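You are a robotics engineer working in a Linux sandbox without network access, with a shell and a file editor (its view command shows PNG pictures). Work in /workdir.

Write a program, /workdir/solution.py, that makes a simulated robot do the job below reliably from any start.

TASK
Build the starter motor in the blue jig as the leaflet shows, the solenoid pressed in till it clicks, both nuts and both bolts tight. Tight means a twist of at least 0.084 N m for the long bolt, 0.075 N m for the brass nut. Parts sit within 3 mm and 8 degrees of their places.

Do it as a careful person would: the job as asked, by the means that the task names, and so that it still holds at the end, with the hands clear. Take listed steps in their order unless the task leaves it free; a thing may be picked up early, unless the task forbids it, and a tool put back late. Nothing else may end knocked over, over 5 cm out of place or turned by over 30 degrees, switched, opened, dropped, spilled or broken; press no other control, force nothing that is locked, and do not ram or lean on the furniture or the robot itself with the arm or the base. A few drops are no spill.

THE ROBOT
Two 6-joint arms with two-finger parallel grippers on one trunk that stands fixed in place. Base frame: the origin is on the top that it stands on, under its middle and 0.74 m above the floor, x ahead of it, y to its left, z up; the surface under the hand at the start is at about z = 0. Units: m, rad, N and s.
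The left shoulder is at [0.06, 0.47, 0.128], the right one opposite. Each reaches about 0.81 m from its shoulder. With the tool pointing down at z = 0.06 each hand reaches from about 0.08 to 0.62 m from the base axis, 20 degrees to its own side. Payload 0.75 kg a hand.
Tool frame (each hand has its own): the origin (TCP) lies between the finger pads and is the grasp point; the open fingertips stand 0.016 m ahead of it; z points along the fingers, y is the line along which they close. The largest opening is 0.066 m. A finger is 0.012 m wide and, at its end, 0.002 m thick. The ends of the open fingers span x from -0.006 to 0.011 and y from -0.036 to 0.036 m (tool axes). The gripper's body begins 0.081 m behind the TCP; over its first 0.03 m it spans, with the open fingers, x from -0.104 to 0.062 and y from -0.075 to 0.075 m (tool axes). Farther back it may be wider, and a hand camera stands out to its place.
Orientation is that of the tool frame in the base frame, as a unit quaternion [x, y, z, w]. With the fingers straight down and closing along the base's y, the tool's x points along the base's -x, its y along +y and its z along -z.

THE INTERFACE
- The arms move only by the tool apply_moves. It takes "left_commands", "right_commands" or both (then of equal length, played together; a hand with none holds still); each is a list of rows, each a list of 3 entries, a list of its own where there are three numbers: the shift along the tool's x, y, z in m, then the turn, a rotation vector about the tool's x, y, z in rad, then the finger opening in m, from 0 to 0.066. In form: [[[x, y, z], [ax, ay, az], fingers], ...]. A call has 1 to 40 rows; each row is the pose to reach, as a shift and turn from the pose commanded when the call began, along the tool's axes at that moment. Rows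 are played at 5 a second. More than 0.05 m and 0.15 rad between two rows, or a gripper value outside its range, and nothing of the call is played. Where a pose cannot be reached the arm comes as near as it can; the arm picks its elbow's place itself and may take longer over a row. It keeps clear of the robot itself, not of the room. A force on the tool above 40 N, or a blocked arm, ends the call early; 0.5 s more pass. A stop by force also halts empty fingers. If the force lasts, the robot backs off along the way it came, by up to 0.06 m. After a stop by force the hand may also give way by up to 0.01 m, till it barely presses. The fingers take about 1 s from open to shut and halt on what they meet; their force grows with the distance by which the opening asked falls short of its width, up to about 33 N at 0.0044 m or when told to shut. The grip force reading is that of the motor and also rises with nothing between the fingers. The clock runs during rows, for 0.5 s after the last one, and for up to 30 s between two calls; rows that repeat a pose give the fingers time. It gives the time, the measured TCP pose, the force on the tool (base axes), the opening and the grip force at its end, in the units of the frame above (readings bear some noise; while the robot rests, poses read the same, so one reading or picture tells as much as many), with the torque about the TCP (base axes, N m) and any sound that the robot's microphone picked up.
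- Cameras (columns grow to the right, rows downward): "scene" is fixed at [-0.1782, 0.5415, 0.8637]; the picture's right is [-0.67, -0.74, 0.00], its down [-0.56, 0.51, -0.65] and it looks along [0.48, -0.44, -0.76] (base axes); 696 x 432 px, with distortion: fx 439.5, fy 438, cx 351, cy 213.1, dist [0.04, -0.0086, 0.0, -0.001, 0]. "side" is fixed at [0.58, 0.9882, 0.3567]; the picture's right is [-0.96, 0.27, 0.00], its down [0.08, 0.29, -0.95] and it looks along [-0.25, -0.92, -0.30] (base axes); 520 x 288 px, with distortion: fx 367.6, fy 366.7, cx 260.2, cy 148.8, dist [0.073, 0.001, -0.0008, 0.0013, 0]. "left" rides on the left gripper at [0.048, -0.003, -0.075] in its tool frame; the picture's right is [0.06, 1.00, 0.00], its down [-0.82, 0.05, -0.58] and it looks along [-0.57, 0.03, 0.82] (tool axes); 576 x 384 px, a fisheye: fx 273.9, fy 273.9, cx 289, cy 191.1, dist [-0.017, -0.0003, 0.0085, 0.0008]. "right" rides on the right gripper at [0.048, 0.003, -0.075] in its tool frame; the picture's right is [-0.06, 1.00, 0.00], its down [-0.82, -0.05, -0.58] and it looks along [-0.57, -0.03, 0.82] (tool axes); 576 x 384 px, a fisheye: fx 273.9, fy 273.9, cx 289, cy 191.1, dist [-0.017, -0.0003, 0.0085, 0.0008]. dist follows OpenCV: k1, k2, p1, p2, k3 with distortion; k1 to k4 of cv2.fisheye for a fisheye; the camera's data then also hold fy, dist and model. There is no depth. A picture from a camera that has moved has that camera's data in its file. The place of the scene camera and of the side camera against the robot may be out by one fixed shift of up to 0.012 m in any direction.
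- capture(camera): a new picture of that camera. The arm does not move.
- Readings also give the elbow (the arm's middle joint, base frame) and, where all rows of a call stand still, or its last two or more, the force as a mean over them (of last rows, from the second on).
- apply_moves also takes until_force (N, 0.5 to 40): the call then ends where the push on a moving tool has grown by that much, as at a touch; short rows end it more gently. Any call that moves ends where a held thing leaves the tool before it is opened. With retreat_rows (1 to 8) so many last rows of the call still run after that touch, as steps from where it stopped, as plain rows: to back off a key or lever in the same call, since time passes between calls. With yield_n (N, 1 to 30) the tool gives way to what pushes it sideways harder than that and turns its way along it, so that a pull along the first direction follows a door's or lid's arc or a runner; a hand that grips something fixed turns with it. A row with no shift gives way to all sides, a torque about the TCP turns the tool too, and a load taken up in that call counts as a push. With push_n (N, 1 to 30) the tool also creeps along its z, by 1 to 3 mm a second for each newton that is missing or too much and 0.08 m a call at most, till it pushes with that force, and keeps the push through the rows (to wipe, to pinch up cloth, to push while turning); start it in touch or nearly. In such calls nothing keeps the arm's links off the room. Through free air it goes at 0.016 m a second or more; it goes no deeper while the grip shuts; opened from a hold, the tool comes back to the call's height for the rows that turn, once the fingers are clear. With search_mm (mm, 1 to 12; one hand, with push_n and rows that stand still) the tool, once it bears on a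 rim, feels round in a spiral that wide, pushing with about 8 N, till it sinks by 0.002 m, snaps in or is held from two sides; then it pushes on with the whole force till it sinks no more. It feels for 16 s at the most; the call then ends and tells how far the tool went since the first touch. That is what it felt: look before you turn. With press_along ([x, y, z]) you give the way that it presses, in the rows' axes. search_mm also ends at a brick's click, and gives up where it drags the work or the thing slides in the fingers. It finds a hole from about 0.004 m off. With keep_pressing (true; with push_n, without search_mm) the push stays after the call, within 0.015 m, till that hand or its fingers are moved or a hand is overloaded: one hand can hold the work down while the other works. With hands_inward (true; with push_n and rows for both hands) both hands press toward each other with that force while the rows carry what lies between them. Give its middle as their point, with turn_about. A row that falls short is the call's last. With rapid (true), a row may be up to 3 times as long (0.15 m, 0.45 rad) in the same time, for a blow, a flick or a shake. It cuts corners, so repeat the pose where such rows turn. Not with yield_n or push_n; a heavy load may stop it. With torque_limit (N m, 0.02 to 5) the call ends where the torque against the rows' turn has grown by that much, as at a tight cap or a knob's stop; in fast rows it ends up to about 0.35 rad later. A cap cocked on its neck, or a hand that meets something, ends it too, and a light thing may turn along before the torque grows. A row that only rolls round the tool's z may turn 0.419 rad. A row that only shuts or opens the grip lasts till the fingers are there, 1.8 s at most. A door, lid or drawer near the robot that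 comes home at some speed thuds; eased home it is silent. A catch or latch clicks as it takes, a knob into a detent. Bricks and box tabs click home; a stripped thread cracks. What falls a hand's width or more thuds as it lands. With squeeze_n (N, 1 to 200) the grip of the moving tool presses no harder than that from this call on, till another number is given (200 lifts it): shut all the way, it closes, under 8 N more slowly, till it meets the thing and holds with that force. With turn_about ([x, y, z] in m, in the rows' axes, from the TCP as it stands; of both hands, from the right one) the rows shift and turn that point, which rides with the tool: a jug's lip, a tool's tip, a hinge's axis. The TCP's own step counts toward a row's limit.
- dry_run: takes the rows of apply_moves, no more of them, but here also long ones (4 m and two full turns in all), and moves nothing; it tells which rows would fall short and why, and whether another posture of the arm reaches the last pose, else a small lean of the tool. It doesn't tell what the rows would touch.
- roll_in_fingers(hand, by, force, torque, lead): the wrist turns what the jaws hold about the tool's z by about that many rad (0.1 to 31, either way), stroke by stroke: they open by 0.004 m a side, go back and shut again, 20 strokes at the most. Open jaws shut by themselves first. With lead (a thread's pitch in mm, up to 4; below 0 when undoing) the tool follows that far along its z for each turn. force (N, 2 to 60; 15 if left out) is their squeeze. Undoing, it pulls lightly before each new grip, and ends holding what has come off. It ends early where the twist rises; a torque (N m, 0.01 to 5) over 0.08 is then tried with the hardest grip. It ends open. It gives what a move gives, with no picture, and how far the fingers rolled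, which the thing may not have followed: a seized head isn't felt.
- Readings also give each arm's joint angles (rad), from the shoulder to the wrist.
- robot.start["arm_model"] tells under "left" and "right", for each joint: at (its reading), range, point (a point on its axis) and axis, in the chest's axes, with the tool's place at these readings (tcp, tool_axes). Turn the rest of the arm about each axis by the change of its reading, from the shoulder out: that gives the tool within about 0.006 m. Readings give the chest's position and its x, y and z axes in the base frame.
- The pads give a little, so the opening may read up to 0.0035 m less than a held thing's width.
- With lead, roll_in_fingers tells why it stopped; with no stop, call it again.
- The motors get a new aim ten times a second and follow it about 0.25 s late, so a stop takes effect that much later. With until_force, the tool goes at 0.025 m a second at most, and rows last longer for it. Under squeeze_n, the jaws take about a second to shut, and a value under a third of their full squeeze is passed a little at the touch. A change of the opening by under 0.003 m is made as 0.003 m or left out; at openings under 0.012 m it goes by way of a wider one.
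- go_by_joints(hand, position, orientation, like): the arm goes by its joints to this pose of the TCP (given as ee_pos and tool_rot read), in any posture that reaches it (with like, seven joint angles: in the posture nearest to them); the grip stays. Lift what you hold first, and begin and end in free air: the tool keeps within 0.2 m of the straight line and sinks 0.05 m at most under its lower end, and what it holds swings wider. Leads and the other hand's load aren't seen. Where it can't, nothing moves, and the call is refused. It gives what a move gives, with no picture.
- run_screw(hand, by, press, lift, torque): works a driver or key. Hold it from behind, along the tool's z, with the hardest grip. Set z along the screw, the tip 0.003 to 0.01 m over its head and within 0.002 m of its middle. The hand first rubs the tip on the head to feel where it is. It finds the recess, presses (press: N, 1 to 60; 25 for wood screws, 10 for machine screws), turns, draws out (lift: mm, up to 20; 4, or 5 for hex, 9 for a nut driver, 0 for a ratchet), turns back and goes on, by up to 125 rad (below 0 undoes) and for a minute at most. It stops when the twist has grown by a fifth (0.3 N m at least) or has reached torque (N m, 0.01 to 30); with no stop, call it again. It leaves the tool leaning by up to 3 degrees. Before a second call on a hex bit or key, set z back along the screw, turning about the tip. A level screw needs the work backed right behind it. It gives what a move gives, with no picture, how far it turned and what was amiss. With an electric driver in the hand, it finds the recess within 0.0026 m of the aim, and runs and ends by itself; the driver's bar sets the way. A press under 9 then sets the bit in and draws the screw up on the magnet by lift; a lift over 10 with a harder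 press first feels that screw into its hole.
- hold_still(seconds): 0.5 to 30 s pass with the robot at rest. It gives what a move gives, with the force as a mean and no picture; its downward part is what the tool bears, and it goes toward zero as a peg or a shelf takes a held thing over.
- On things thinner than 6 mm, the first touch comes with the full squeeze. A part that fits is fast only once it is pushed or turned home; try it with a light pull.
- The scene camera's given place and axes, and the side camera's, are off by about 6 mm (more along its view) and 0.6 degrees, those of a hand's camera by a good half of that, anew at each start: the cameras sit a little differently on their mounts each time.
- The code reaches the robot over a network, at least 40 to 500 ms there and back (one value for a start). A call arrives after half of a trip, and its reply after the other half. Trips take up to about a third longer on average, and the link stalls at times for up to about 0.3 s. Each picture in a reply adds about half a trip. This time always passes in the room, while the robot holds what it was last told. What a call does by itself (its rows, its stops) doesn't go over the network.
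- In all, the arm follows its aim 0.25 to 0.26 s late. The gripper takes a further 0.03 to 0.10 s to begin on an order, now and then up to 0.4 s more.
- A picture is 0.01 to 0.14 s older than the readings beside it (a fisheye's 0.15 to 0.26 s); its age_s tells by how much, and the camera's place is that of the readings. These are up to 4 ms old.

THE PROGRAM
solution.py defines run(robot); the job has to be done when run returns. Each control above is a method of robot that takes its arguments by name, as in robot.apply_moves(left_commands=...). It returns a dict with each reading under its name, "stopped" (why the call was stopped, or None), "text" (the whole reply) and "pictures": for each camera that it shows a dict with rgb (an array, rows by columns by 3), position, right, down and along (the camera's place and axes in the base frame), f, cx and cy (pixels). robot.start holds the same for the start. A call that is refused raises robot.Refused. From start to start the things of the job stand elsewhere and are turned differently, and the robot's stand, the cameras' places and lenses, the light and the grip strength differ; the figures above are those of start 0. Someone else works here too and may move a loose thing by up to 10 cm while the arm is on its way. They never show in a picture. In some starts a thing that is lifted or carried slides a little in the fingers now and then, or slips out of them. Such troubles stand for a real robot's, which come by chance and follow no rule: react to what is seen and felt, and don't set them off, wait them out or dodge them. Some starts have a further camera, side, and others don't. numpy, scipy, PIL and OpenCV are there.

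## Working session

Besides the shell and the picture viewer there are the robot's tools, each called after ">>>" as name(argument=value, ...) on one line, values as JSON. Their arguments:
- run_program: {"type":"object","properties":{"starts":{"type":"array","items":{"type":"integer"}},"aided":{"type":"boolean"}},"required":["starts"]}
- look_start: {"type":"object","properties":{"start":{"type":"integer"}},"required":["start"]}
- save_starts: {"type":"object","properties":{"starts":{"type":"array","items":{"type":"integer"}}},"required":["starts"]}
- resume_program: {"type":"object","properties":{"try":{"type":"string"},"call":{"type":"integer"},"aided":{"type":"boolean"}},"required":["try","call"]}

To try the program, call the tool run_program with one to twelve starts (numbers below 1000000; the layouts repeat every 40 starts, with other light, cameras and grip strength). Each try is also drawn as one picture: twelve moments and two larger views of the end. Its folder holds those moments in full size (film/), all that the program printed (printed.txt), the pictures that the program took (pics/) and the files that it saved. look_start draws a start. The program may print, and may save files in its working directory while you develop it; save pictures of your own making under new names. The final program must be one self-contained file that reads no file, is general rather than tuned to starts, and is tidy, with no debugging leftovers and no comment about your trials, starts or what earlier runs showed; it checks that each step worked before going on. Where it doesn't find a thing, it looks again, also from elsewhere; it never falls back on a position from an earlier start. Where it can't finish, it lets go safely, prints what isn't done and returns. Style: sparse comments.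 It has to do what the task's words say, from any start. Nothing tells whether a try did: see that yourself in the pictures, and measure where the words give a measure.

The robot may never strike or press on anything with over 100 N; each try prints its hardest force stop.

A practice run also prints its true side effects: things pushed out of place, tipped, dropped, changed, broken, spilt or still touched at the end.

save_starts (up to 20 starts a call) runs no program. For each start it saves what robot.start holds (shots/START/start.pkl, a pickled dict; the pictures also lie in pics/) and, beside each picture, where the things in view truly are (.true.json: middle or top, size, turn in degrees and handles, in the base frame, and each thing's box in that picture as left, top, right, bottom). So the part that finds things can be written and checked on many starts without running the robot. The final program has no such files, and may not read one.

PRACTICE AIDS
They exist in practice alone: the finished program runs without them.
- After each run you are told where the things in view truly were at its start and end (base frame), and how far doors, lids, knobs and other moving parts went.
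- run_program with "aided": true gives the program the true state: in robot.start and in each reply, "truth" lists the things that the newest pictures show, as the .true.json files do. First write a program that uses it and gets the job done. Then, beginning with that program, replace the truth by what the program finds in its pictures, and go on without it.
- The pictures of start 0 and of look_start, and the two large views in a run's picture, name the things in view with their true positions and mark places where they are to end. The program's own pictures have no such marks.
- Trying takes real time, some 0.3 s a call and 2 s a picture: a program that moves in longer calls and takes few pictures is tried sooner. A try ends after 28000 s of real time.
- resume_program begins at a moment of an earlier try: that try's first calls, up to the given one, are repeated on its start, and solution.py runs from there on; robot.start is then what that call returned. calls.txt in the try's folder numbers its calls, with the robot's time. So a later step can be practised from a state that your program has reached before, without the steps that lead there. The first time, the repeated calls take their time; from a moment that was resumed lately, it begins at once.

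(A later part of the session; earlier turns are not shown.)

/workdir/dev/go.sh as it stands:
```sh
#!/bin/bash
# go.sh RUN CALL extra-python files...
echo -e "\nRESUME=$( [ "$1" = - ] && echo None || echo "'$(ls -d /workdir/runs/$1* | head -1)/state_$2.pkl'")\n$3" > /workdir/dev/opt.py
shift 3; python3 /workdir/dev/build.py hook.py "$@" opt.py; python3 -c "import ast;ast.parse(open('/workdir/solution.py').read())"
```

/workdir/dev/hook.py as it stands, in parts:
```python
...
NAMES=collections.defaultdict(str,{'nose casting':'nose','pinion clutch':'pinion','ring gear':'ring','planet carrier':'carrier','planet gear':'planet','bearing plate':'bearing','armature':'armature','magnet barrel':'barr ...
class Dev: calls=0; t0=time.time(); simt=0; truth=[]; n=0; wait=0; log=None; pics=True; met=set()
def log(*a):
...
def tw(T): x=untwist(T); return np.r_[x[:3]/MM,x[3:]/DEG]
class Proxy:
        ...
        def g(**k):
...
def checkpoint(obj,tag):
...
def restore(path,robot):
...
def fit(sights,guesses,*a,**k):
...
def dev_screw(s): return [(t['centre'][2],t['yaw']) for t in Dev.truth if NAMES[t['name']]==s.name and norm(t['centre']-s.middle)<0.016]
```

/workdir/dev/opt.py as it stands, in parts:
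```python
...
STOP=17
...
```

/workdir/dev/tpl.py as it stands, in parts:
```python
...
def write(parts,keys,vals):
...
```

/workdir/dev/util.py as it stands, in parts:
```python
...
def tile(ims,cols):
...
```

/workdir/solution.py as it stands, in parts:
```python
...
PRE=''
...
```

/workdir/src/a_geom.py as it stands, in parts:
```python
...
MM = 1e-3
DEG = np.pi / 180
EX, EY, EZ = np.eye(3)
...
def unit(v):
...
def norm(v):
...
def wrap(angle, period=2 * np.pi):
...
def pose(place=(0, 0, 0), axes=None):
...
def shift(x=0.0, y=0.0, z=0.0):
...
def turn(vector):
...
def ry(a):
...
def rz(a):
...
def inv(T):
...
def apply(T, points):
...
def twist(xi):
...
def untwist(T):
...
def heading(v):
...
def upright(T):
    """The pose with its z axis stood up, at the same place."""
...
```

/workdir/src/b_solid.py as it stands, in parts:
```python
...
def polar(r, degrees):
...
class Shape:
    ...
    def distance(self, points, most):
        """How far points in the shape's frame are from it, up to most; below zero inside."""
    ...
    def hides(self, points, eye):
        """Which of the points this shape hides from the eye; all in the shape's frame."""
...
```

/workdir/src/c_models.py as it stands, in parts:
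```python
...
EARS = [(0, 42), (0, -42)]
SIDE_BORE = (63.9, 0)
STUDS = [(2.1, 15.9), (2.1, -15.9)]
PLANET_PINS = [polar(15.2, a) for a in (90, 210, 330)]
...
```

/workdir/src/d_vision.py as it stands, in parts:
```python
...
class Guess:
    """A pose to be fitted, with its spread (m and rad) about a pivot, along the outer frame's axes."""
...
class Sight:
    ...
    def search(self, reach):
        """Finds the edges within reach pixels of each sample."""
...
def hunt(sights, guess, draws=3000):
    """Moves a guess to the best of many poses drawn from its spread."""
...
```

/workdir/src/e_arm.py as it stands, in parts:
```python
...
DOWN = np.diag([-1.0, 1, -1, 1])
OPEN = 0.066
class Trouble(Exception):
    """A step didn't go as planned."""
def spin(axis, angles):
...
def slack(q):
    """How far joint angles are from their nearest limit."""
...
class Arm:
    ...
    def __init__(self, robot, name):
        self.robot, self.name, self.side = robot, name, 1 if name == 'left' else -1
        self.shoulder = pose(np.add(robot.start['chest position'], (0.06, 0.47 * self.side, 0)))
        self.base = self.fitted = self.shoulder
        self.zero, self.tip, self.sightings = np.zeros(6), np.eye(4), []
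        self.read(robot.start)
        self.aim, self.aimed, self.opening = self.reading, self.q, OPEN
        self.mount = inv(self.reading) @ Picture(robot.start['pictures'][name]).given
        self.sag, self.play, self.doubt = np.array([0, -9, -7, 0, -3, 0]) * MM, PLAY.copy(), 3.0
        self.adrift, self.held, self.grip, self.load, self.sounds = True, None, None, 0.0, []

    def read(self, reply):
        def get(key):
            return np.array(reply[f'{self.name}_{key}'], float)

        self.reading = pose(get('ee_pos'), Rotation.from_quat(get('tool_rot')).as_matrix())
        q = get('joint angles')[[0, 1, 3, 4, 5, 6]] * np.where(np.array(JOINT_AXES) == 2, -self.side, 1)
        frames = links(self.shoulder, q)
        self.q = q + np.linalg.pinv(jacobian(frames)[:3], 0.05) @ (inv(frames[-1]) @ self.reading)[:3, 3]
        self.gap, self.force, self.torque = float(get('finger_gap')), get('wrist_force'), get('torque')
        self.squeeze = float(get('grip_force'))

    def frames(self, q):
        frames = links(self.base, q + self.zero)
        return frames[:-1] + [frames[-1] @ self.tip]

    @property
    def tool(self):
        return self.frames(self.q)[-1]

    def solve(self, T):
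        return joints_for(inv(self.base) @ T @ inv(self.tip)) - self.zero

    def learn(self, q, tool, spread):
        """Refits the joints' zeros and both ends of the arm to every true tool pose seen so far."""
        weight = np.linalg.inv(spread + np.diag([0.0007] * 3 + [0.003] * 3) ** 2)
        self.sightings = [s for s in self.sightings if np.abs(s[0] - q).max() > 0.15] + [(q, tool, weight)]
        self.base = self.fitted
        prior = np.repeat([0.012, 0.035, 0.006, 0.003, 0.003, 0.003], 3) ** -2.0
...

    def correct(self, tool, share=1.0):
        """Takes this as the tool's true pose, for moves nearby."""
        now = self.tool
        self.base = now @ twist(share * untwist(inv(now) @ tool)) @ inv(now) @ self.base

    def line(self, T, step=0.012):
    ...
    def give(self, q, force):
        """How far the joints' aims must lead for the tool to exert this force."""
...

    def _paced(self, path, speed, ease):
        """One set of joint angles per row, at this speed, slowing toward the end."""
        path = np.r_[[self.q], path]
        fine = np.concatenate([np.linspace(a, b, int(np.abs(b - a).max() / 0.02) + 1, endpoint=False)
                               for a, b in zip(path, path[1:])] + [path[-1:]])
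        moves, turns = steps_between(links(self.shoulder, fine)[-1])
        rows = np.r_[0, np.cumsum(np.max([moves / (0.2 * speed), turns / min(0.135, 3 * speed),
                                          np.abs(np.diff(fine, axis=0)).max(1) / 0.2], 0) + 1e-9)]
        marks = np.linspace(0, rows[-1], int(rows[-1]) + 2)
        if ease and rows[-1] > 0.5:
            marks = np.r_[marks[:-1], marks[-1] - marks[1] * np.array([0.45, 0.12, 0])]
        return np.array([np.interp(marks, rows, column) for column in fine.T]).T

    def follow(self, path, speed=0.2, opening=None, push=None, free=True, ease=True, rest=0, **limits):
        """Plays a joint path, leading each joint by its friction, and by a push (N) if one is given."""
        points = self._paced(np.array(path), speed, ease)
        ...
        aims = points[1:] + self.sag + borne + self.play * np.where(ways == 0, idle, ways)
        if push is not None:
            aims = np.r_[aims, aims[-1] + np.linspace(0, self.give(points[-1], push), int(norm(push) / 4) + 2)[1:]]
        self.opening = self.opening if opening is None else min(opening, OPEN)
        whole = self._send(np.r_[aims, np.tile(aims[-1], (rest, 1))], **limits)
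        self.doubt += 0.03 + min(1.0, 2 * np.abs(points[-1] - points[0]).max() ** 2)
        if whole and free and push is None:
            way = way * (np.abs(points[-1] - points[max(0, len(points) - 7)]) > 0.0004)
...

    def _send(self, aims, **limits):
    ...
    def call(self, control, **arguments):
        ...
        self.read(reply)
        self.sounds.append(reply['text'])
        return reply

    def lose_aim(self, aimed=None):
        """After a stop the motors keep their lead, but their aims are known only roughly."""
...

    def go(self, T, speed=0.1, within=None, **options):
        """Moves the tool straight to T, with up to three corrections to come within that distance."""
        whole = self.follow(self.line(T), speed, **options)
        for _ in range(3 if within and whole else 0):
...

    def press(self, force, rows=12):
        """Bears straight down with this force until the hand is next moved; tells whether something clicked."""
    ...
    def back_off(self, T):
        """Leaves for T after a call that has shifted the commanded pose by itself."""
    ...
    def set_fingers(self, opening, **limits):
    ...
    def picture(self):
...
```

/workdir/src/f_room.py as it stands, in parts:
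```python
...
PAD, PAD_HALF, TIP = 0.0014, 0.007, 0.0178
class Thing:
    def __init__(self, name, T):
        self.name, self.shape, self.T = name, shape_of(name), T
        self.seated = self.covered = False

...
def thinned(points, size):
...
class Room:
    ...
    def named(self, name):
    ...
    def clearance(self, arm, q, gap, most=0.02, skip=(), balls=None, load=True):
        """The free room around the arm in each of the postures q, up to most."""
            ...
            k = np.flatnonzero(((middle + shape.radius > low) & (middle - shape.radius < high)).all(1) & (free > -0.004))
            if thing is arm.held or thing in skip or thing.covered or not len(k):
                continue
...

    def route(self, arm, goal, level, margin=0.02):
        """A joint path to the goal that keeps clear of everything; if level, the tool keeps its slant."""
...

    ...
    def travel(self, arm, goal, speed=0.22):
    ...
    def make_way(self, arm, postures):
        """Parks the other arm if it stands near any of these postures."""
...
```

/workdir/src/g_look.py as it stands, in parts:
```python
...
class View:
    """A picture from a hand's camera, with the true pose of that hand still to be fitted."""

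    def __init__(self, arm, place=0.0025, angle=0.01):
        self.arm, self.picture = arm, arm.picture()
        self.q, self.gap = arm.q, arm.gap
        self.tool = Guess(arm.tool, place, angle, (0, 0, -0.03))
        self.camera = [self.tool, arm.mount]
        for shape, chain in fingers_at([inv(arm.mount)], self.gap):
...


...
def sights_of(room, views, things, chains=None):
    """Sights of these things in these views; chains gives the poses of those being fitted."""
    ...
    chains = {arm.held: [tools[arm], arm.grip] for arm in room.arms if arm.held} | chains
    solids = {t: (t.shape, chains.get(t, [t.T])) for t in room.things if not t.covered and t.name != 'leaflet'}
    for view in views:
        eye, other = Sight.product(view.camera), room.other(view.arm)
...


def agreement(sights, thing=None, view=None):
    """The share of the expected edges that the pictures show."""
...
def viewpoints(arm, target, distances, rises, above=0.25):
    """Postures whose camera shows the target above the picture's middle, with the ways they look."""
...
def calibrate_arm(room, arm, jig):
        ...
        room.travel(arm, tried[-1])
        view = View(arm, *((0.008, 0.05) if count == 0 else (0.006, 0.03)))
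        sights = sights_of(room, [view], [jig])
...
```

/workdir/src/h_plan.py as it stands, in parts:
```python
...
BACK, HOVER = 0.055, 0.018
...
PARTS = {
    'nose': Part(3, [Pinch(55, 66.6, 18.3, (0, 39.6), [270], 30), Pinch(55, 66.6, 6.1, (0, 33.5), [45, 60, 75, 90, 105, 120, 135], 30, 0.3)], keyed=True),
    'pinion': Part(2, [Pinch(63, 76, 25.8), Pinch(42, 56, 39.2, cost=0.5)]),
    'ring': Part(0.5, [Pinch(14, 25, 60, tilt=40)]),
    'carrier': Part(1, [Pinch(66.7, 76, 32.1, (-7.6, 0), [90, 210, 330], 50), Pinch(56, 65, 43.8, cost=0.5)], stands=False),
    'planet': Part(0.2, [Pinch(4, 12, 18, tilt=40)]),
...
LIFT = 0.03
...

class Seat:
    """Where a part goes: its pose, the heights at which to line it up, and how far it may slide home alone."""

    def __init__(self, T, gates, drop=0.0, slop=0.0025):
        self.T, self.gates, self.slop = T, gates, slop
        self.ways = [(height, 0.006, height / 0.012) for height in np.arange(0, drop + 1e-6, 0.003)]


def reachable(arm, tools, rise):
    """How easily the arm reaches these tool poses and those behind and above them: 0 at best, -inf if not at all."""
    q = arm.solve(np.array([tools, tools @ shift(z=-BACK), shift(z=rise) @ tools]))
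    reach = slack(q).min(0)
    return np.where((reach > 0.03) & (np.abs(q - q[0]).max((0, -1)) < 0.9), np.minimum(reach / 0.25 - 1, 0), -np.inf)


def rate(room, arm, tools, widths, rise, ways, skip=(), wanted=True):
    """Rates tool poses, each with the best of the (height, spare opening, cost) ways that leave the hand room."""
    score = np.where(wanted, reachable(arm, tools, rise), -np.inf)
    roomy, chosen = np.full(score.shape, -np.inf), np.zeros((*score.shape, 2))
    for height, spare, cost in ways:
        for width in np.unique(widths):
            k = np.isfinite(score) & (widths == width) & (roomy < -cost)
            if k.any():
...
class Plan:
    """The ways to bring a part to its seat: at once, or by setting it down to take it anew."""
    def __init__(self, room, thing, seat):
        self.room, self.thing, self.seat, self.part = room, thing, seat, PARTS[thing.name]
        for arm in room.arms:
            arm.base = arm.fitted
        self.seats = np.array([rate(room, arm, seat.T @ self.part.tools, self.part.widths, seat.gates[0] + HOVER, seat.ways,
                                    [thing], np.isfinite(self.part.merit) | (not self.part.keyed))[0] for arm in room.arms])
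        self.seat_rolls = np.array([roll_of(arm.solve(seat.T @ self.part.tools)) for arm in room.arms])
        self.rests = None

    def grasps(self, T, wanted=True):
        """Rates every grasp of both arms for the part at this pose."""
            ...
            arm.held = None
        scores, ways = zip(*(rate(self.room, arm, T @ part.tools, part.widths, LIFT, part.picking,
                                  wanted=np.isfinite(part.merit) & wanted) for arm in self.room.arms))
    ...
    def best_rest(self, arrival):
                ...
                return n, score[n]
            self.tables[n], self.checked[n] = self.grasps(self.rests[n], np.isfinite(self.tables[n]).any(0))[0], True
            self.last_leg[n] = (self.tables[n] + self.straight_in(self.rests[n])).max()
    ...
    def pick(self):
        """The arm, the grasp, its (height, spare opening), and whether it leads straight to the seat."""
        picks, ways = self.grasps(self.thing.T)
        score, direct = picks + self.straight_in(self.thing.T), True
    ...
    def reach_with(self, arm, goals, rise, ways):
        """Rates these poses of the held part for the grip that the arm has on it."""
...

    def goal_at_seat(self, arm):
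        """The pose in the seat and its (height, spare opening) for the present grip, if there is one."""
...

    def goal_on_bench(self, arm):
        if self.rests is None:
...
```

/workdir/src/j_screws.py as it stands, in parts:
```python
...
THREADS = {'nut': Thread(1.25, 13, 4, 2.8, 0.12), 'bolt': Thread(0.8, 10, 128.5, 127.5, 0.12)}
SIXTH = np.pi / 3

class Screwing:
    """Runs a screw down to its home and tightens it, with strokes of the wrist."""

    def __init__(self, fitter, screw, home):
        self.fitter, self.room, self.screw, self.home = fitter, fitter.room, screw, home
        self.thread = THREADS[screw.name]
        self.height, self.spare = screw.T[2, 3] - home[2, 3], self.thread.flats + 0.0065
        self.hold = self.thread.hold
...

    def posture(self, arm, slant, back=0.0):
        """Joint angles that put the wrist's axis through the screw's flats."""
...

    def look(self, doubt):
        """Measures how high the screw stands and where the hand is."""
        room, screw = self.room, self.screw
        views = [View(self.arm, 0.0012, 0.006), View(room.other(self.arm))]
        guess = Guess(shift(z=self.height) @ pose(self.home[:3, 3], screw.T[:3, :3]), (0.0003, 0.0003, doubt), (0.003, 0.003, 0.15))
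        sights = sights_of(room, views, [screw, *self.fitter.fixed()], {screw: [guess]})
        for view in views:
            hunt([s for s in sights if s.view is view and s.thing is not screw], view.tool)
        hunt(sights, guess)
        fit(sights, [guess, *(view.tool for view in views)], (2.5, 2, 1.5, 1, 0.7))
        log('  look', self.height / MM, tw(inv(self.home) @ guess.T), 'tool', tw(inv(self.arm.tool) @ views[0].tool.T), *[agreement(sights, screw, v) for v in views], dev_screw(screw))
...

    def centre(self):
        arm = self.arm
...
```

View /workdir/tmp/o.png

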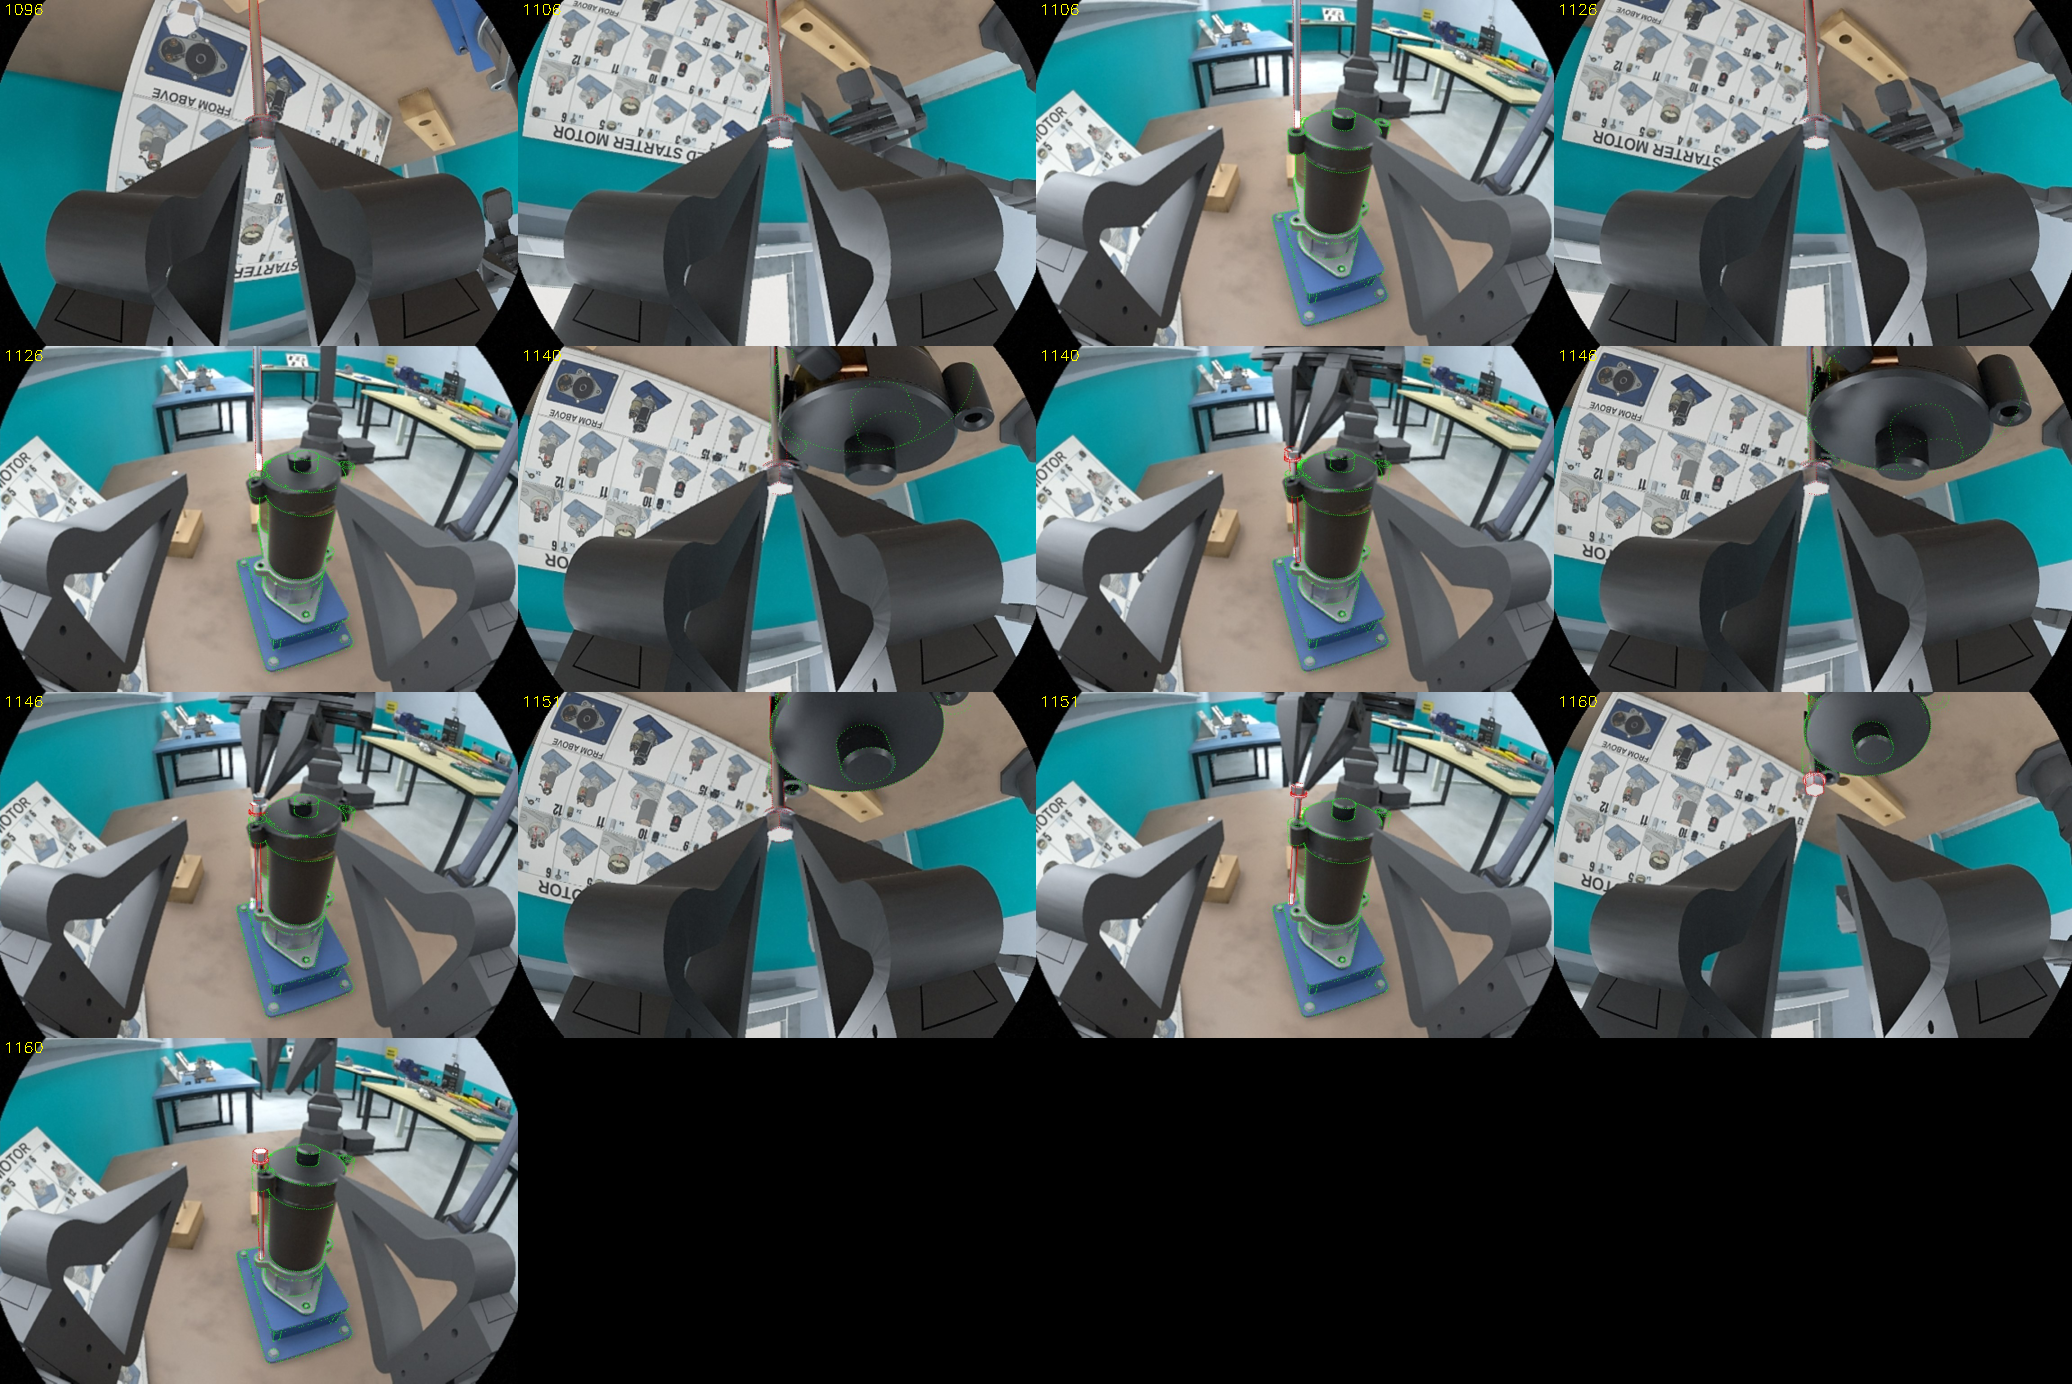

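```bash
cd /workdir; cp -r src tmp/src_bak1; cat > src/i_skills.py <<'EOF'


# ---------------------------------------------------------------- handling parts

class Fitter:
    def __init__(self, room):
        self.room = room

    def study(self, views, subjects=None, socket=None):
        """Fits the hands, the motor's play on the jig, the subjects' guesses and the part that is to be entered."""
        room, subjects, jig = self.room, subjects or {}, self.room.named('jig')[0]
        built = [t for t in room.things if t.seated and t not in subjects]
        motor = Guess(np.eye(4), (0.0005, 0.0005, 0.0001), (0.001, 0.001, 0.005), jig.middle)
        own = {t: Guess(t.T, (0.0004, 0.0004, 0.0002), (0.004, 0.004, 0.05)) for t in built if t is socket and t.name != 'nose'}
        chains = {t: [motor, own.get(t, t.T)] for t in built if not t.covered} | subjects
        sights = sights_of(room, views, [jig, *chains], chains)
        for view in views:
            hunt([s for s in sights if s.view is view and s.thing not in subjects], view.tool)
        guesses = [*own.values(), *(chain[-1] for chain in subjects.values())]
        for guess in guesses:
            hunt(sights, guess)
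        fit(sights, [motor, *guesses, *(view.tool for view in views)], (2.5, 2, 1.5, 1, 0.7))
        for t in built:
            t.T = motor.T @ (own[t].T if t in own else t.T)
        log('  study', *[f'{v.arm.name[0]}{tw(v.tool.prior @ inv(v.tool.prior) @ twist(v.tool.moved()))[:3]} {agreement([s for s in sights if s.thing not in subjects], None, v):.2f}' for v in views], 'motor', (apply(motor.T, jig.middle) - jig.middle)[:2] / MM, *[tw(twist(g.moved()))[[0, 1, 5]] for g in own.values()])
        for view in views:
            if view.q is view.arm.q:
                view.arm.correct(view.tool.T)
        return sights

    def watch(self, arm, target, postures, eye=None):
        """Brings the other hand's camera to where it sees the target from another side than this eye."""
        room, watcher = self.room, self.room.other(arm)
        q, frames = viewpoints(watcher, target, [0.17, 0.21, 0.26], [15, 30, 45, 60], 0.15)
        balls = np.concatenate([room.balls(arm, posture) for posture in postures])
        line = unit(target - (arm.frames(postures[-1])[-1] @ arm.mount)[:3, 3] if eye is None else target - eye)
        score = (1.5 if eye is None else 3) * np.linalg.norm(np.cross(frames[:, :3, 2], line), axis=1)
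        score += np.minimum(slack(q) / 0.2, 1) - 8 * np.linalg.norm(frames[:, :3, 3] - target, axis=1)
        score += 0.6 * (eye is None) * (np.abs(q - watcher.q).max(1) < 0.25) - np.abs(frames[:, 2, 2] + 0.5)
        score -= 0.1 * np.abs(q - watcher.q).max(1)
        for thing in room.things:
            if thing.seated and not thing.covered:
                eyes, spot = apply(inv(thing.T), frames[:, :3, 3]), apply(inv(thing.T), target)
                score -= 1.5 * thing.shape.hides(spot + 0.008 * unit(eyes - spot), eyes)
        for k in np.array_split(np.argsort(-score), len(q) // 25 + 1):
            k = k[room.clearance(watcher, q[k], OPEN, 0.03, balls=balls) > 0.025] if len(k) else k
            if len(k):
                if watcher.opening < OPEN:
                    watcher.set_fingers(OPEN)
                return room.travel(watcher, q[k[0]])
        room.make_way(arm, postures)

    def locate(self, arm, thing, doubt):
        """Fits a loose thing in the hand's camera; tells how far it is from where it was thought to be."""
        view, twirl = View(arm), 0.3 if thing.name in THREADS else 0.04 + 15 * doubt
        guess = Guess(thing.T, (doubt, doubt, 0.001), (0.02, 0.02, twirl), thing.shape.middle)
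        sights = sights_of(self.room, [view], [thing], {thing: [guess]})
        hunt(sights, guess)
        fit(sights, [guess, view.tool], (3, 2, 1.5, 1, 0.7))
        log('locate', thing.name, (apply(guess.T, thing.shape.middle) - thing.middle) / MM, tw(guess.T @ inv(thing.T))[3:], 'tool', tw(inv(arm.tool) @ view.tool.T), agreement(sights))
        if agreement(sights) < 0.33:
            thing.lost = True
            raise Trouble(f"the {thing.name} isn't where it was")
        thing.T = guess.T
        arm.correct(view.tool.T)
        return guess.moved()

    def take(self, arm, thing, grasp, width, height, spare):
        room, grasp = self.room, inv(thing.T) @ shift(z=height) @ thing.T @ grasp
        arm.forget()
        before = arm.solve(thing.T @ grasp @ shift(z=-BACK))
        room.make_way(arm, [before, arm.solve(thing.T @ grasp)])
        arm.set_fingers(width + spare)
        room.travel(arm, before)
        moved = self.locate(arm, thing, 0.005)
        if norm(moved[3:]) > 0.2:
            raise Trouble(f'the {thing.name} is turned otherwise than it seemed')
        arm.go(thing.T @ grasp @ shift(z=-0.028), 0.08, 0.0015)
        self.locate(arm, thing, 0.0015)
        for height in (0, 0.0015, 0.003):
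            arm.go(shift(z=height) @ thing.T @ grasp, 0.04, 0.001)
            log('at grasp', tw(inv(thing.T @ grasp) @ arm.tool), arm.force)
            for opening in (width + 0.003, width - 0.001):
                if 0.012 < opening < arm.opening - 0.003:
                    arm.set_fingers(opening)
            arm.set_fingers(0)
            log('gap', arm.gap / MM, width / MM, arm.squeeze, tw(inv(thing.T @ grasp) @ arm.tool))
            if arm.gap < width + 0.004:
                break
            arm.set_fingers(width + spare)
        if abs(arm.gap - width) > 0.004 or arm.gap < 0.0008:
            arm.set_fingers(width + spare)
            arm.go(arm.tool @ shift(z=-BACK), 0.08)
            raise Trouble(f'the fingers missed the {thing.name}')
        if thing.name in THREADS:
            grasp = rz(-wrap(heading(grasp[:3, 1]) - np.pi / 2, SIXTH)) @ grasp
        above = shift(z=room.lift(thing)) @ arm.tool
        arm.hold(thing, inv(grasp), width, PARTS[thing.name].weight)
        arm.go(above, 0.06)
        self.look_held(arm)

    def look_held(self, arm):
        """Fits the held part in the hand's own camera."""
        view, thing = View(arm), arm.held
        grip = Guess(arm.grip, (0.0015, 0.0006, 0.0015), (0.02, 0.08, 0.04), apply(inv(arm.grip), (PAD, 0, 0.01)))
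        sights = sights_of(self.room, [view], [thing], {thing: [view.tool, grip]})
        hunt(sights, grip)
        fit(sights, [grip], (2.5, 2, 1.5, 1, 0.7))
        log('held', thing.name, tw(inv(arm.grip) @ grip.T), agreement(sights))
        arm.grip = grip.T

    def look_over(self, arm, seat, around=False):
        """Fits the held part against the work, from two sides or, if asked or if those don't do, from three."""
        watcher, thing = self.room.other(arm), arm.held
        views = [View(arm), View(watcher)]
        while True:
            if around:
                self.watch(arm, arm.foot, [arm.q], (watcher.tool @ watcher.mount)[:3, 3])
                views.append(View(watcher))
            grip = Guess(arm.grip, 0.001, 0.03, apply(inv(arm.grip), (PAD, 0, 0.01)))
            sights = self.study(views, {thing: [views[0].tool, grip]}, seat.socket)
            log('held', thing.name, tw(inv(arm.grip) @ grip.T), *[agreement(sights, thing, v) for v in views])
            arm.grip = grip.T
            if around or np.linalg.eigvalsh(views[0].tool.spread[:3, :3])[-1] < 0.0012 ** 2:
                return
            around = True

    def lower(self, arm, target, press):
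        """Lowers the held part toward the target in light steps; tells how far above it that ended."""
        while True:
            left = (arm.part - target)[2, 3]
            height = max(0, left - left / np.ceil(max(left, 0.001) / 0.012))
            last = height < 1e-4
            arm.go(shift(z=height - 0.005 * (press and last)) @ target @ inv(arm.grip), 0.04, free=False)
            above = (arm.part - target)[2, 3]
            log('  lower', height / MM, (arm.part - shift(z=height) @ target)[:3, 3] / MM, arm.force, arm.gap / MM)
            if last or above > height + 0.004:
                return above

    def line_up(self, arm, seat, height, around=False):
        for _ in range(3):
            self.look_over(arm, seat, around)
            miss, around = untwist(inv(seat.at(height)) @ arm.part), False
            log('  gate', miss[:3] / MM, miss[3:] / DEG)
            arm.go(seat.at(height) @ inv(arm.grip), 0.03, 0.001)
            if norm(miss[:2]) < 0.002 and norm(miss[3:5]) < 0.03:
                break

    def feed(self, arm, seat, height):
        """Lowers the part to this height; where it catches, lifts it a little and tries the likeliest other spot."""
        rng, aside = self.room.rng, np.eye(4)
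        spots = rng.normal(0, 0.0008, (300, 2))
        chance, caught = np.ones(len(spots)), np.inf
        for attempt in range(12):
            target = seat.at(height)
            above = self.lower(arm, pose(aside[:3, 3]) @ target @ pose(axes=aside[:3, :3]), height == 0)
            if above < (0.004 if height else seat.slop):
                return
            if above < caught - 0.003:
                chance[:], caught = 1, above
            offset = (arm.part - target)[:2, 3]
            log('  caught', above / MM, offset / MM)
            if attempt % 3 == 0:
                arm.go(shift(z=0.006) @ arm.tool, 0.03, 0.0012, free=False)
                self.line_up(arm, seat, height + above + 0.005, around=attempt > 0)
                aside = np.eye(4)
                continue
            chance *= 1 - 0.85 * np.exp(-np.linalg.norm(spots - offset, axis=1) ** 2 / 0.0007 ** 2)
            near = np.exp(-np.linalg.norm(spots[:, None] - spots, axis=-1) ** 2 / 0.0006 ** 2)
            aside = twist(np.r_[spots[(near @ chance).argmax()], 0, rng.normal(0, 0.005, 3)])
            arm.go(shift(*aside[:2, 3], above + 0.004) @ target @ inv(arm.grip), 0.03, 0.0012, free=False)
        arm.go(seat.at(seat.gates[0] + HOVER / 2) @ inv(arm.grip), 0.05)
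        raise Trouble(f"the {arm.held.name} doesn't go in")

    def insert(self, arm, seat, height, spare):
        postures = [arm.solve(seat.at(z) @ inv(arm.grip)) for z in (height, seat.gates[0])]
        self.watch(arm, seat.at(seat.gates[0] - 0.004)[:3, 3], [arm.q, *postures])
        self.room.travel(arm, arm.solve(seat.at(seat.gates[0] + HOVER) @ inv(arm.grip)))
        self.line_up(arm, seat, seat.gates[0] + HOVER / 2)
        for gate, below in zip(seat.gates, [*seat.gates[1:], height]):
            arm.go(seat.at(gate) @ inv(arm.grip), 0.04, 0.002)
            self.line_up(arm, seat, gate)
            self.feed(arm, seat, below)
        log('down', tw(inv(seat.at(0)) @ arm.part))
        self.let_go(arm, spare)

    def set_down(self, arm, plan):
        room, thing = self.room, arm.held
        for _ in range(3):
            goal, (height, spare) = plan.goal_on_bench(arm)
            above = arm.solve(shift(z=LIFT) @ goal @ inv(arm.grip))
            room.make_way(arm, [above, arm.solve(goal @ inv(arm.grip))])
            room.travel(arm, above)
            self.look_held(arm)
            if np.isfinite(reachable(arm, goal @ inv(arm.grip), 0.01)):
                break
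        arm.go(shift(z=0.012) @ goal @ inv(arm.grip), 0.05, 0.002)
        self.lower(arm, shift(z=height) @ goal, height == 0)
        self.let_go(arm, spare)
        thing.T = shift(*(thing.T - goal)[:2, 3]) @ goal
        self.locate(arm, thing, 0.003)

    def let_go(self, arm, spare):
        arm.load = 0.0
        arm.go(arm.tool, 0.03, free=False)
        arm.release()
        arm.set_fingers(arm.width + spare)
        arm.go(arm.tool @ shift(z=-BACK), 0.08)

    def inspect(self, thing, seat):
        """Fits the part where it was put; tells whether it sits in its seat."""
        views = [View(arm) for arm in self.room.arms]
        guess = Guess(seat.at(0), (0.0015, 0.0015, 0.004), 0.04, thing.shape.middle)
        sights = self.study(views, {thing: [guess]})
        miss, seen = untwist(inv(seat.at(0)) @ guess.T), agreement(sights, thing)
        log('inspect', thing.name, tw(twist(miss)), *[agreement(sights, thing, v) for v in views])
        askew = norm(miss[3:5]) > 0.09 or PARTS[thing.name].keyed and abs(miss[5]) > 0.1
        thing.seated = seen > 0.3 and norm(miss[:2]) < 0.003 and abs(miss[2]) < 0.003 and not askew
        thing.T = seat.at(0) @ twist(miss * [0.5, 0.5, 0.5, 0, 0, 1]) if thing.seated else guess.T
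        thing.lost = seen <= 0.3
        return thing.seated

    def poise(self, arm, spot, turns, costs):
        """Brings the shut fingertips to just above the spot, in the best of these orientations."""
        ends = apply(turns, [(PAD - PAD_HALF, 0, TIP), (PAD + PAD_HALF, 0, TIP)])
        share = 0.5 + 0.5 * np.tanh((ends[:, 0, 2:] - ends[:, 1, 2:]) / 0.001)
        tools = turns.copy()
        tools[:, :3, 3] = spot - ends[:, 0] - share * (ends[:, 1] - ends[:, 0])
        arm.forget()
        score = rate(self.room, arm, tools, np.zeros(len(tools)), 0.02, [(0.004, 0, 0)])[0] - costs
        if not np.isfinite(score.max()):
            raise Trouble(f"the {arm.name} hand can't get to where it has to press")
        tool = tools[score.argmax()]
        self.room.make_way(arm, arm.solve(np.array([tool, tool @ shift(z=-BACK)])))
        arm.set_fingers(0.03)
        self.room.travel(arm, arm.solve(tool @ shift(z=-BACK)))
        self.study([View(arm)])
        arm.set_fingers(0)
        arm.go(shift(z=0.003) @ tool, 0.05, 0.0012)
        log('poise', score.max(), tw(inv(tool) @ arm.tool))

    def click_in(self, solenoid, nose):
        """One hand holds the nose down by its flange, so that it can't tip while the other presses."""
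        left, right = self.room.arms
        slants = [(a, t, r) for a in range(-30, 31, 15) for t in (35, 45, 55) for r in (90, 270)]
        turns = np.array([pose(axes=nose.T[:3, :3]) @ rz(a * DEG) @ ry(-t * DEG) @ rz(r * DEG) @ DOWN for a, t, r in slants])
        self.poise(left, apply(nose.T, (-0.0425, 0, 0.0192)), turns, 0)
        left.press(12, 10)
        slants = [(a, t, r) for t in (0, 10, 20, 30) for a in range(0, 360 if t else 1, 30) for r in range(0, 360, 90)]
        turns = np.array([pose(axes=nose.T[:3, :3]) @ turn(t * DEG * np.r_[polar(1, a), 0]) @ rz(r * DEG) @ DOWN for a, t, r in slants])
        self.poise(right, apply(solenoid.T, (-0.003, 0, 0.0758)), turns, np.array(slants)[:, 1] / 50)
        clicked = any(right.press(force) for force in (10, 18, 24, 30))
        for arm in (right, left):
            arm.back_off(shift(z=0.015) @ arm.tool @ shift(z=-0.04))
        return clicked
EOF
python3 - <<'EOF'
p='/workdir/src/e_arm.py'; s=open(p).read()
s=s.replace('''        self.adrift, self.held, self.grip, self.load, self.sounds = True, None, None, 0.0, []
''','''        self.adrift, self.sighted = True, None
        self.held, self.grip, self.width, self.held_gap, self.load = None, None, 0.0, 0.0, 0.0
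''')
s=s.replace("        self.sounds.append(reply['text'])\n","""        if self.held and (self.gap < max(self.held_gap - 0.004, 0.0008) or 'left the tool' in reply['text']):
            thing = self.release()
            thing.lost = True
            self.lose_aim()
            raise Trouble(f'the {thing.name} slipped out of the fingers')
""")
s=s.replace('''    def correct(self, tool, share=1.0):
        """Takes this as the tool's true pose, for moves nearby."""
        now = self.tool
        self.base = now @ twist(share * untwist(inv(now) @ tool)) @ inv(now) @ self.base
''','''    def correct(self, tool):
        """Takes this as the tool's true pose, for moves nearby."""
        self.base, self.sighted = tool @ inv(self.tool) @ self.base, self.q

    def forget(self):
        self.base, self.sighted = self.fitted, None

    def hold(self, thing, grip, width, weight):
        self.held, self.grip, self.width, self.held_gap = thing, grip, width, self.gap
        self.load, self.doubt = weight, self.doubt + 1

    def release(self):
        thing, thing.T = self.held, self.part
        self.held, self.load = None, 0.0
        return thing

    @property
    def part(self):
        """The pose of the held part."""
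        return self.tool @ self.grip

    @property
    def foot(self):
        return self.part[:3, 3]
''')
s=s.replace("        thing, thing.T = self.held, self.part\n","        thing = self.held\n        thing.T = self.part\n")
s=s.replace("        self.squeeze = float(get('grip_force'))\n","        self.squeeze = float(get('grip_force'))\n")
s=s.replace("opening=None, push=None, free=True, ease=True, rest=0, **limits):","free=True):")
s=s.replace('"""Plays a joint path, leading each joint by its friction, and by a push (N) if one is given."""','"""Plays a joint path, leading each joint by its friction; in free air, learns from how it ends."""')
s=s.replace("speed, ease)","speed)").replace("if ease and rows[-1]","if rows[-1]")
s=s.replace('''        if push is not None:
            aims = np.r_[aims, aims[-1] + np.linspace(0, self.give(points[-1], push), int(norm(push) / 4) + 2)[1:]]
        self.opening = self.opening if opening is None else min(opening, OPEN)
        whole = self._send(np.r_[aims, np.tile(aims[-1], (rest, 1))], **limits)
''','''        whole = self._send(aims)
''').replace("if whole and free and push is None:","if whole and free:")
s=s.replace("def go(self, T, speed=0.1, within=None, **options):","def go(self, T, speed=0.1, within=None, free=True):").replace("speed, **options)","speed, free)")
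open(p,'w').write(s)

p='/workdir/src/b_solid.py'; s=open(p).read()
open(p,'w').write(s)

p='/workdir/src/f_room.py'; s=open(p).read()
s=s.replace("self.seated = self.covered = False","self.seated = self.covered = self.lost = False")
s=s.replace("if thing is arm.held or thing in skip or thing.covered or not len(k):","if thing is arm.held or thing in skip or thing.covered or thing.lost or not len(k):")
s=s.replace('''    def route(self, arm''','''    def lift(self, thing):
        """How far a thing has to rise to come out of whatever it stands in."""
        near = [t for t in self.things if t is not thing and not t.lost and norm(t.middle - thing.middle) < 0.2]
        skin = apply(thing.T, thinned(thing.shape.skin, 0.004))
        for rise in np.arange(0.02, 0.14, 0.005):
            if all(t.shape.distance(apply(inv(t.T), skin + rise * EZ), 0.005).min() > 0.004 for t in near):
                break
        return rise + 0.01

    def route(self, arm''')
open(p,'w').write(s)

p='/workdir/src/g_look.py'; s=open(p).read()
s=s.replace('''    def __init__(self, arm, place=0.0025, angle=0.01):
        self.arm, self.picture = arm, arm.picture()
        self.q, self.gap = arm.q, arm.gap
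        self.tool = Guess(arm.tool, place, angle, (0, 0, -0.03))
''','''    def __init__(self, arm, doubt=1.0):
        self.arm, self.picture = arm, arm.picture()
        self.q, self.gap = arm.q, arm.gap
        if arm.sighted is not None:
            doubt *= min(1.0, 0.35 + 2 * np.abs(arm.q - arm.sighted).max())
        self.tool = Guess(arm.tool, 0.003 * min(doubt, 2.5), 0.012 * doubt, (0, 0, -0.03))
''')
s=s.replace("View(arm, *((0.008, 0.05) if count == 0 else (0.006, 0.03)))","View(arm, 2.5 if count else 4)")
s=s.replace("if not t.covered and t.name != 'leaflet'}","if t in chains or not (t.covered or t.lost or t.name == 'leaflet')}")
s=s.replace("solids = {t: (t.shape, chains.get(t, [t.T])) for t in room.things if","solids = {t: (t.shape, chains.get(t, [t.T])) for t in room.things\n              if")
open(p,'w').write(s)

p='/workdir/src/h_plan.py'; s=open(p).read()
i,j=s.index('class Seat:'),s.index('def reachable')
s=s[:i]+'''class Seat:
    """Where a part goes, in mm on another one: the heights at which to line it up, and how far it may slide home alone."""

    def __init__(self, name, on, place, gates, drop=0, slop=2.5, through=None, hides=()):
        self.name, self.place, self.gates = name, np.array(place) * MM, np.array(gates) * MM
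        self.slop, self.hides, self.names = slop * MM, hides, (on, through or on)
        self.ways = [(height * MM, 0.006, height / 12) for height in range(0, drop + 1, 3)]
        self.on = self.socket = None
        self.yaw = 0.0

    def find_in(self, room):
        self.on, self.socket = (room.named(name)[0] for name in self.names)

    def at(self, height):
        """The part's pose at this height over the seat; high up it is in line with what it has to pass through."""
        T = upright(self.on.T) @ pose(self.place + height * EZ) @ rz(self.yaw)
        if height > self.gates[0] - 0.03:
            T[:2, 3] = apply(upright(self.socket.T), self.place)[:2]
        return T


'''+s[j:]
s=s.replace('''        for arm in room.arms:
            arm.base = arm.fitted
        self.seats = np.array([rate(room, arm, seat.T @ self.part.tools''','''        for arm in room.arms:
            arm.forget()
        seat.yaw, self.lift = 0.0, room.lift(thing)
        self.seats = np.array([rate(room, arm, seat.at(0) @ self.part.tools''')
s=s.replace("arm.solve(seat.T @ self.part.tools)","arm.solve(seat.at(0) @ self.part.tools)")
s=s.replace("def grasps(self, T, wanted=True):","def grasps(self, T, lift=LIFT, wanted=True):").replace("part.widths, LIFT, part.picking","part.widths, lift, part.picking")
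s=s.replace("self.grasps(self.rests[n], np.isfinite","self.grasps(self.rests[n], LIFT, np.isfinite").replace("self.grasps(self.thing.T)","self.grasps(self.thing.T, self.lift)")
i,j=s.index('    def goal_at_seat'),s.index('    def goal_on_bench')
s=s[:i]+'''    def way_in(self, arm):
        """Turns the seat to suit the present grip; gives the (height, spare opening) to let go at, if it can be reached."""
        seat, seat.yaw = self.seat, 0.0
        yaws = np.zeros(1) if self.part.keyed else np.arange(48) * np.pi / 24
        score, ways = self.reach_with(arm, seat.at(0) @ spin(2, yaws), seat.gates[0] + HOVER, seat.ways)
        log('insert', score.max(), ways[score.argmax()] / MM)
        seat.yaw = yaws[score.argmax()]
        return tuple(ways[score.argmax()]) if np.isfinite(score.max()) else None

'''+s[j:]
s=s.replace("        seat, seat.yaw = self.seat, 0.0\n","        seat = self.seat\n        seat.yaw = 0.0\n")
open(p,'w').write(s)

p='/workdir/src/j_screws.py'; s=open(p).read()
i,j=s.index('    def look(self, doubt):'),s.index('    def centre')
s=s[:i]+'''    def look(self, doubt):
        """Measures how high the screw stands and where the hand is."""
        screw, views = self.screw, [View(self.arm), View(self.room.other(self.arm))]
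        start = shift(z=self.height) @ pose(self.home[:3, 3], screw.T[:3, :3])
        guess = Guess(start, (0.0003, 0.0003, doubt), (0.003, 0.003, 0.1))
        sights = self.fitter.study(views, {screw: [guess]}, self.seat.socket)
        log('  look', self.height / MM, tw(inv(self.home) @ guess.T), *[agreement(sights, screw, v) for v in views], dev_screw(screw))
        screw.T, self.height = guess.T, guess.T[2, 3] - self.home[2, 3]

'''+s[j:]
s=s.replace('''    def __init__(self, fitter, screw, home):
        self.fitter, self.room, self.screw, self.home = fitter, fitter.room, screw, home
''','''    def __init__(self, fitter, screw, seat):
        self.fitter, self.room, self.screw, self.seat = fitter, fitter.room, screw, seat
''').replace("screw.T[2, 3] - home[2, 3]","screw.T[2, 3] - self.home[2, 3]")
s=s.replace('''    def posture(self''','''    @property
    def home(self):
        return self.seat.at(-ENGAGED)

    def posture(self''').replace("SIXTH = np.pi / 3","SIXTH, ENGAGED = np.pi / 3, 0.007").replace("arm.base = arm.fitted","arm.forget()")
open(p,'w').write(s)
EOF
cat > src/l_job.py <<'EOF'


# ---------------------------------------------------------------- the job

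def seats():
    """The leaflet's steps."""
    return [
        Seat('nose', 'jig', (0, 0, 42.9), [19]),
        Seat('pinion', 'nose', (0, 0, -22.8), [97], drop=24),
        Seat('ring', 'nose', (0, 0, 55.6), [17], hides=['pinion']),
        Seat('carrier', 'nose', (0, 0, -1.1), [88, 66], drop=24),
        *[Seat('planet', 'carrier', (*pin, 64.7), [21], drop=9) for pin in PLANET_PINS],
        Seat('bearing', 'nose', (0, 0, 77.6), [9], slop=1.5, hides=['carrier', 'planet']),
        Seat('armature', 'nose', (0, 0, 63.6), [31]),
        Seat('barrel', 'nose', (0, 0, 67.6), [122, 26], hides=['ring', 'bearing']),
        Seat('plunger', 'nose', (*SIDE_BORE, 41.2), [31], drop=12),
        Seat('solenoid', 'nose', (*SIDE_BORE, 62), [31, 11], hides=['plunger']),
        Seat('brushes', 'nose', (0, 0, 157.6), [36, 20]),
        Seat('nut', 'solenoid', (*STUDS[0], 89.8), [14], drop=9),
        Seat('nut', 'solenoid', (*STUDS[1], 87), [16.8], drop=9),
        Seat('cover', 'nose', (0, 0, 157.4), [33, 15], hides=['armature']),
        *[Seat('bolt', 'nose', (*ear, 63.4), [124, 100, 8], through='cover') for ear in EARS]]


class Job:
    def __init__(self, room):
        self.room, self.fitter, self.todo = room, Fitter(room), seats()

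    def loose(self, name):
        """The part to take next."""
        things = [t for t in self.room.named(name) if not t.seated]
        if all(t.lost for t in things):
            self.search(things[0])
        return next(t for t in things if not t.lost)

    def place(self, seat):
        """Brings a part to its seat, by way of the bench where it has to be taken anew."""
        room, fitter = self.room, self.fitter
        for _ in range(12):
            try:
                for arm in room.arms:
                    if arm.held:
                        fitter.set_down(arm, Plan(room, arm.held, seat))
                thing = self.loose(seat.name)
                plan = Plan(room, thing, seat)
                arm, k, way, direct = plan.pick()
                fitter.take(arm, thing, plan.part.tools[k], plan.part.widths[k], *way)
                arm.forget()
                if direct and (way := plan.way_in(arm)):
                    fitter.insert(arm, seat, *way)
                    if fitter.inspect(thing, seat):
                        return thing
                else:
                    fitter.set_down(arm, plan)
            except Trouble as trouble:
                log('TROUBLE', trouble)
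                dev_trouble(self)
        raise Trouble(f"the {seat.name} couldn't be put in its place")

    def step(self, seat):
        room = self.room
        seat.find_in(room)
        thing = self.place(seat)
        for other in room.things:
            other.covered |= other.name in seat.hides
        checkpoint(self, 'placed')
        if seat.name == 'solenoid':
            if not any(self.fitter.click_in(thing, seat.on) for _ in range(2)):
                raise Trouble("the solenoid didn't click")
            thing.T = shift(z=seat.at(-0.0012)[2, 3] - thing.T[2, 3]) @ thing.T
        if seat.name in THREADS and not any(Screwing(self.fitter, thing, seat).run() for _ in range(2)):
            raise Trouble(f"a {seat.name} didn't come tight")
EOF
cat > dev/x4.py <<'EOF'

RESUME=None; PRE=''; STOP=0; MAXTROUBLE=2
class Halt(Exception): pass
def dev_trouble(job):
    Dev.troubles=getattr(Dev,'troubles',0)+1
    if Dev.troubles>MAXTROUBLE: raise Halt()
def run(robot):
    robot=Proxy(robot)
    try:
        job=restore(RESUME,robot)
        if isinstance(job,Fitter):
            f=job; job=Job(f.room); job.todo=job.todo[f.done:]
            for t in f.room.things: t.lost=False
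            for a in f.room.arms: a.sighted=None
        room=job.room; exec(PRE)
        while len(job.todo)>STOP:
            checkpoint(job,job.todo[0].name); job.step(job.todo[0]); name=job.todo.pop(0).name
            log('TRUTH',[(t['centre'],t['yaw'],t['tilt']) for t in Dev.truth if NAMES[t['name']]==name])
        checkpoint(job,'end')
    except Exception: traceback.print_exc(file=sys.stdout)
EOF
cat dev/build.py; dev/go.sh 043 1082 'STOP=1' x4.py
```

```text
import glob,sys
files=sorted(glob.glob('/workdir/src/*.py'))+['/workdir/dev/'+a for a in sys.argv[1:]]
open('/workdir/solution.py','w').write(''.join(open(f).read() for f in files))
```

>>> resume_program(try="043_start10", call=1082, aided=true)

```text
start 10: the program ran to its end; ended at 1830 s after 336 calls; force stops 0; side effects: none; picture: runs/045_start10/film.png
truly, at the start (base frame, m): nose casting middle [0.315, 0.212, 0.035], turned -102.0 degrees; pinion clutch middle [0.567, 0.224, 0.038], turned -176.0 degrees; ring gear middle [0.583, 0.362, 0.013], turned -61.0 degrees; planet carrier middle [0.252, 0.357, 0.038], turned 127.0 degrees; planet gear middle [0.239, 0.086, 0.006], turned -24.0 degrees; planet gear middle [0.184, 0.111, 0.006], turned 162.0 degrees; planet gear middle [0.206, 0.251, 0.006], turned 96.0 degrees; bearing plate middle [0.442, 0.015, 0.005], turned 166.0 degrees; armature middle [0.472, 0.42, 0.06], turned -100.0 degrees; magnet barrel middle [0.583, -0.402, 0.045], turned 69.0 degrees; solenoid plunger middle [0.224, -0.331, 0.022], turned -32.0 degrees; brush plate middle [0.252, -0.21, 0.016], turned -154.0 degrees; brush cover middle [0.19, -0.082, 0.02], turned -88.0 degrees; new solenoid middle [0.398, -0.414, 0.026], turned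 106.0 degrees; long bolt middle [0.478, -0.195, 0.071], turned -111.0 degrees; long bolt middle [0.463, -0.236, 0.071], turned -111.0 degrees
truly, at the end (base frame, m): nose casting middle [0.324, -0.045, 0.079], turned -90.0 degrees; armature middle [0.325, -0.03, 0.167], turned -73.0 degrees; magnet barrel middle [0.325, -0.03, 0.155], turned 128.0 degrees; brush plate middle [0.324, -0.051, 0.198], turned -90.0 degrees; brush cover middle [0.326, -0.029, 0.222], turned -91.0 degrees; new solenoid middle [0.325, -0.094, 0.153], turned -90.0 degrees; long bolt middle [0.367, -0.03, 0.167], turned 99.0 degrees; long bolt middle [0.463, -0.236, 0.071], turned -110.0 degrees; brass nut middle [0.341, -0.096, 0.19], turned 91.0 degrees; brass nut middle [0.309, -0.096, 0.188], turned 65.0 degrees; bolt block middle [0.471, -0.216, 0.021], turned -110.0 degrees; square block middle [0.296, -0.234, 0.012], turned -101.0 degrees; starter leaflet middle [0.644, -0.034, 0.133], turned -89.0 degrees; shaft block middle [0.48, 0.24, 0.021], turned -90.0 degrees
```

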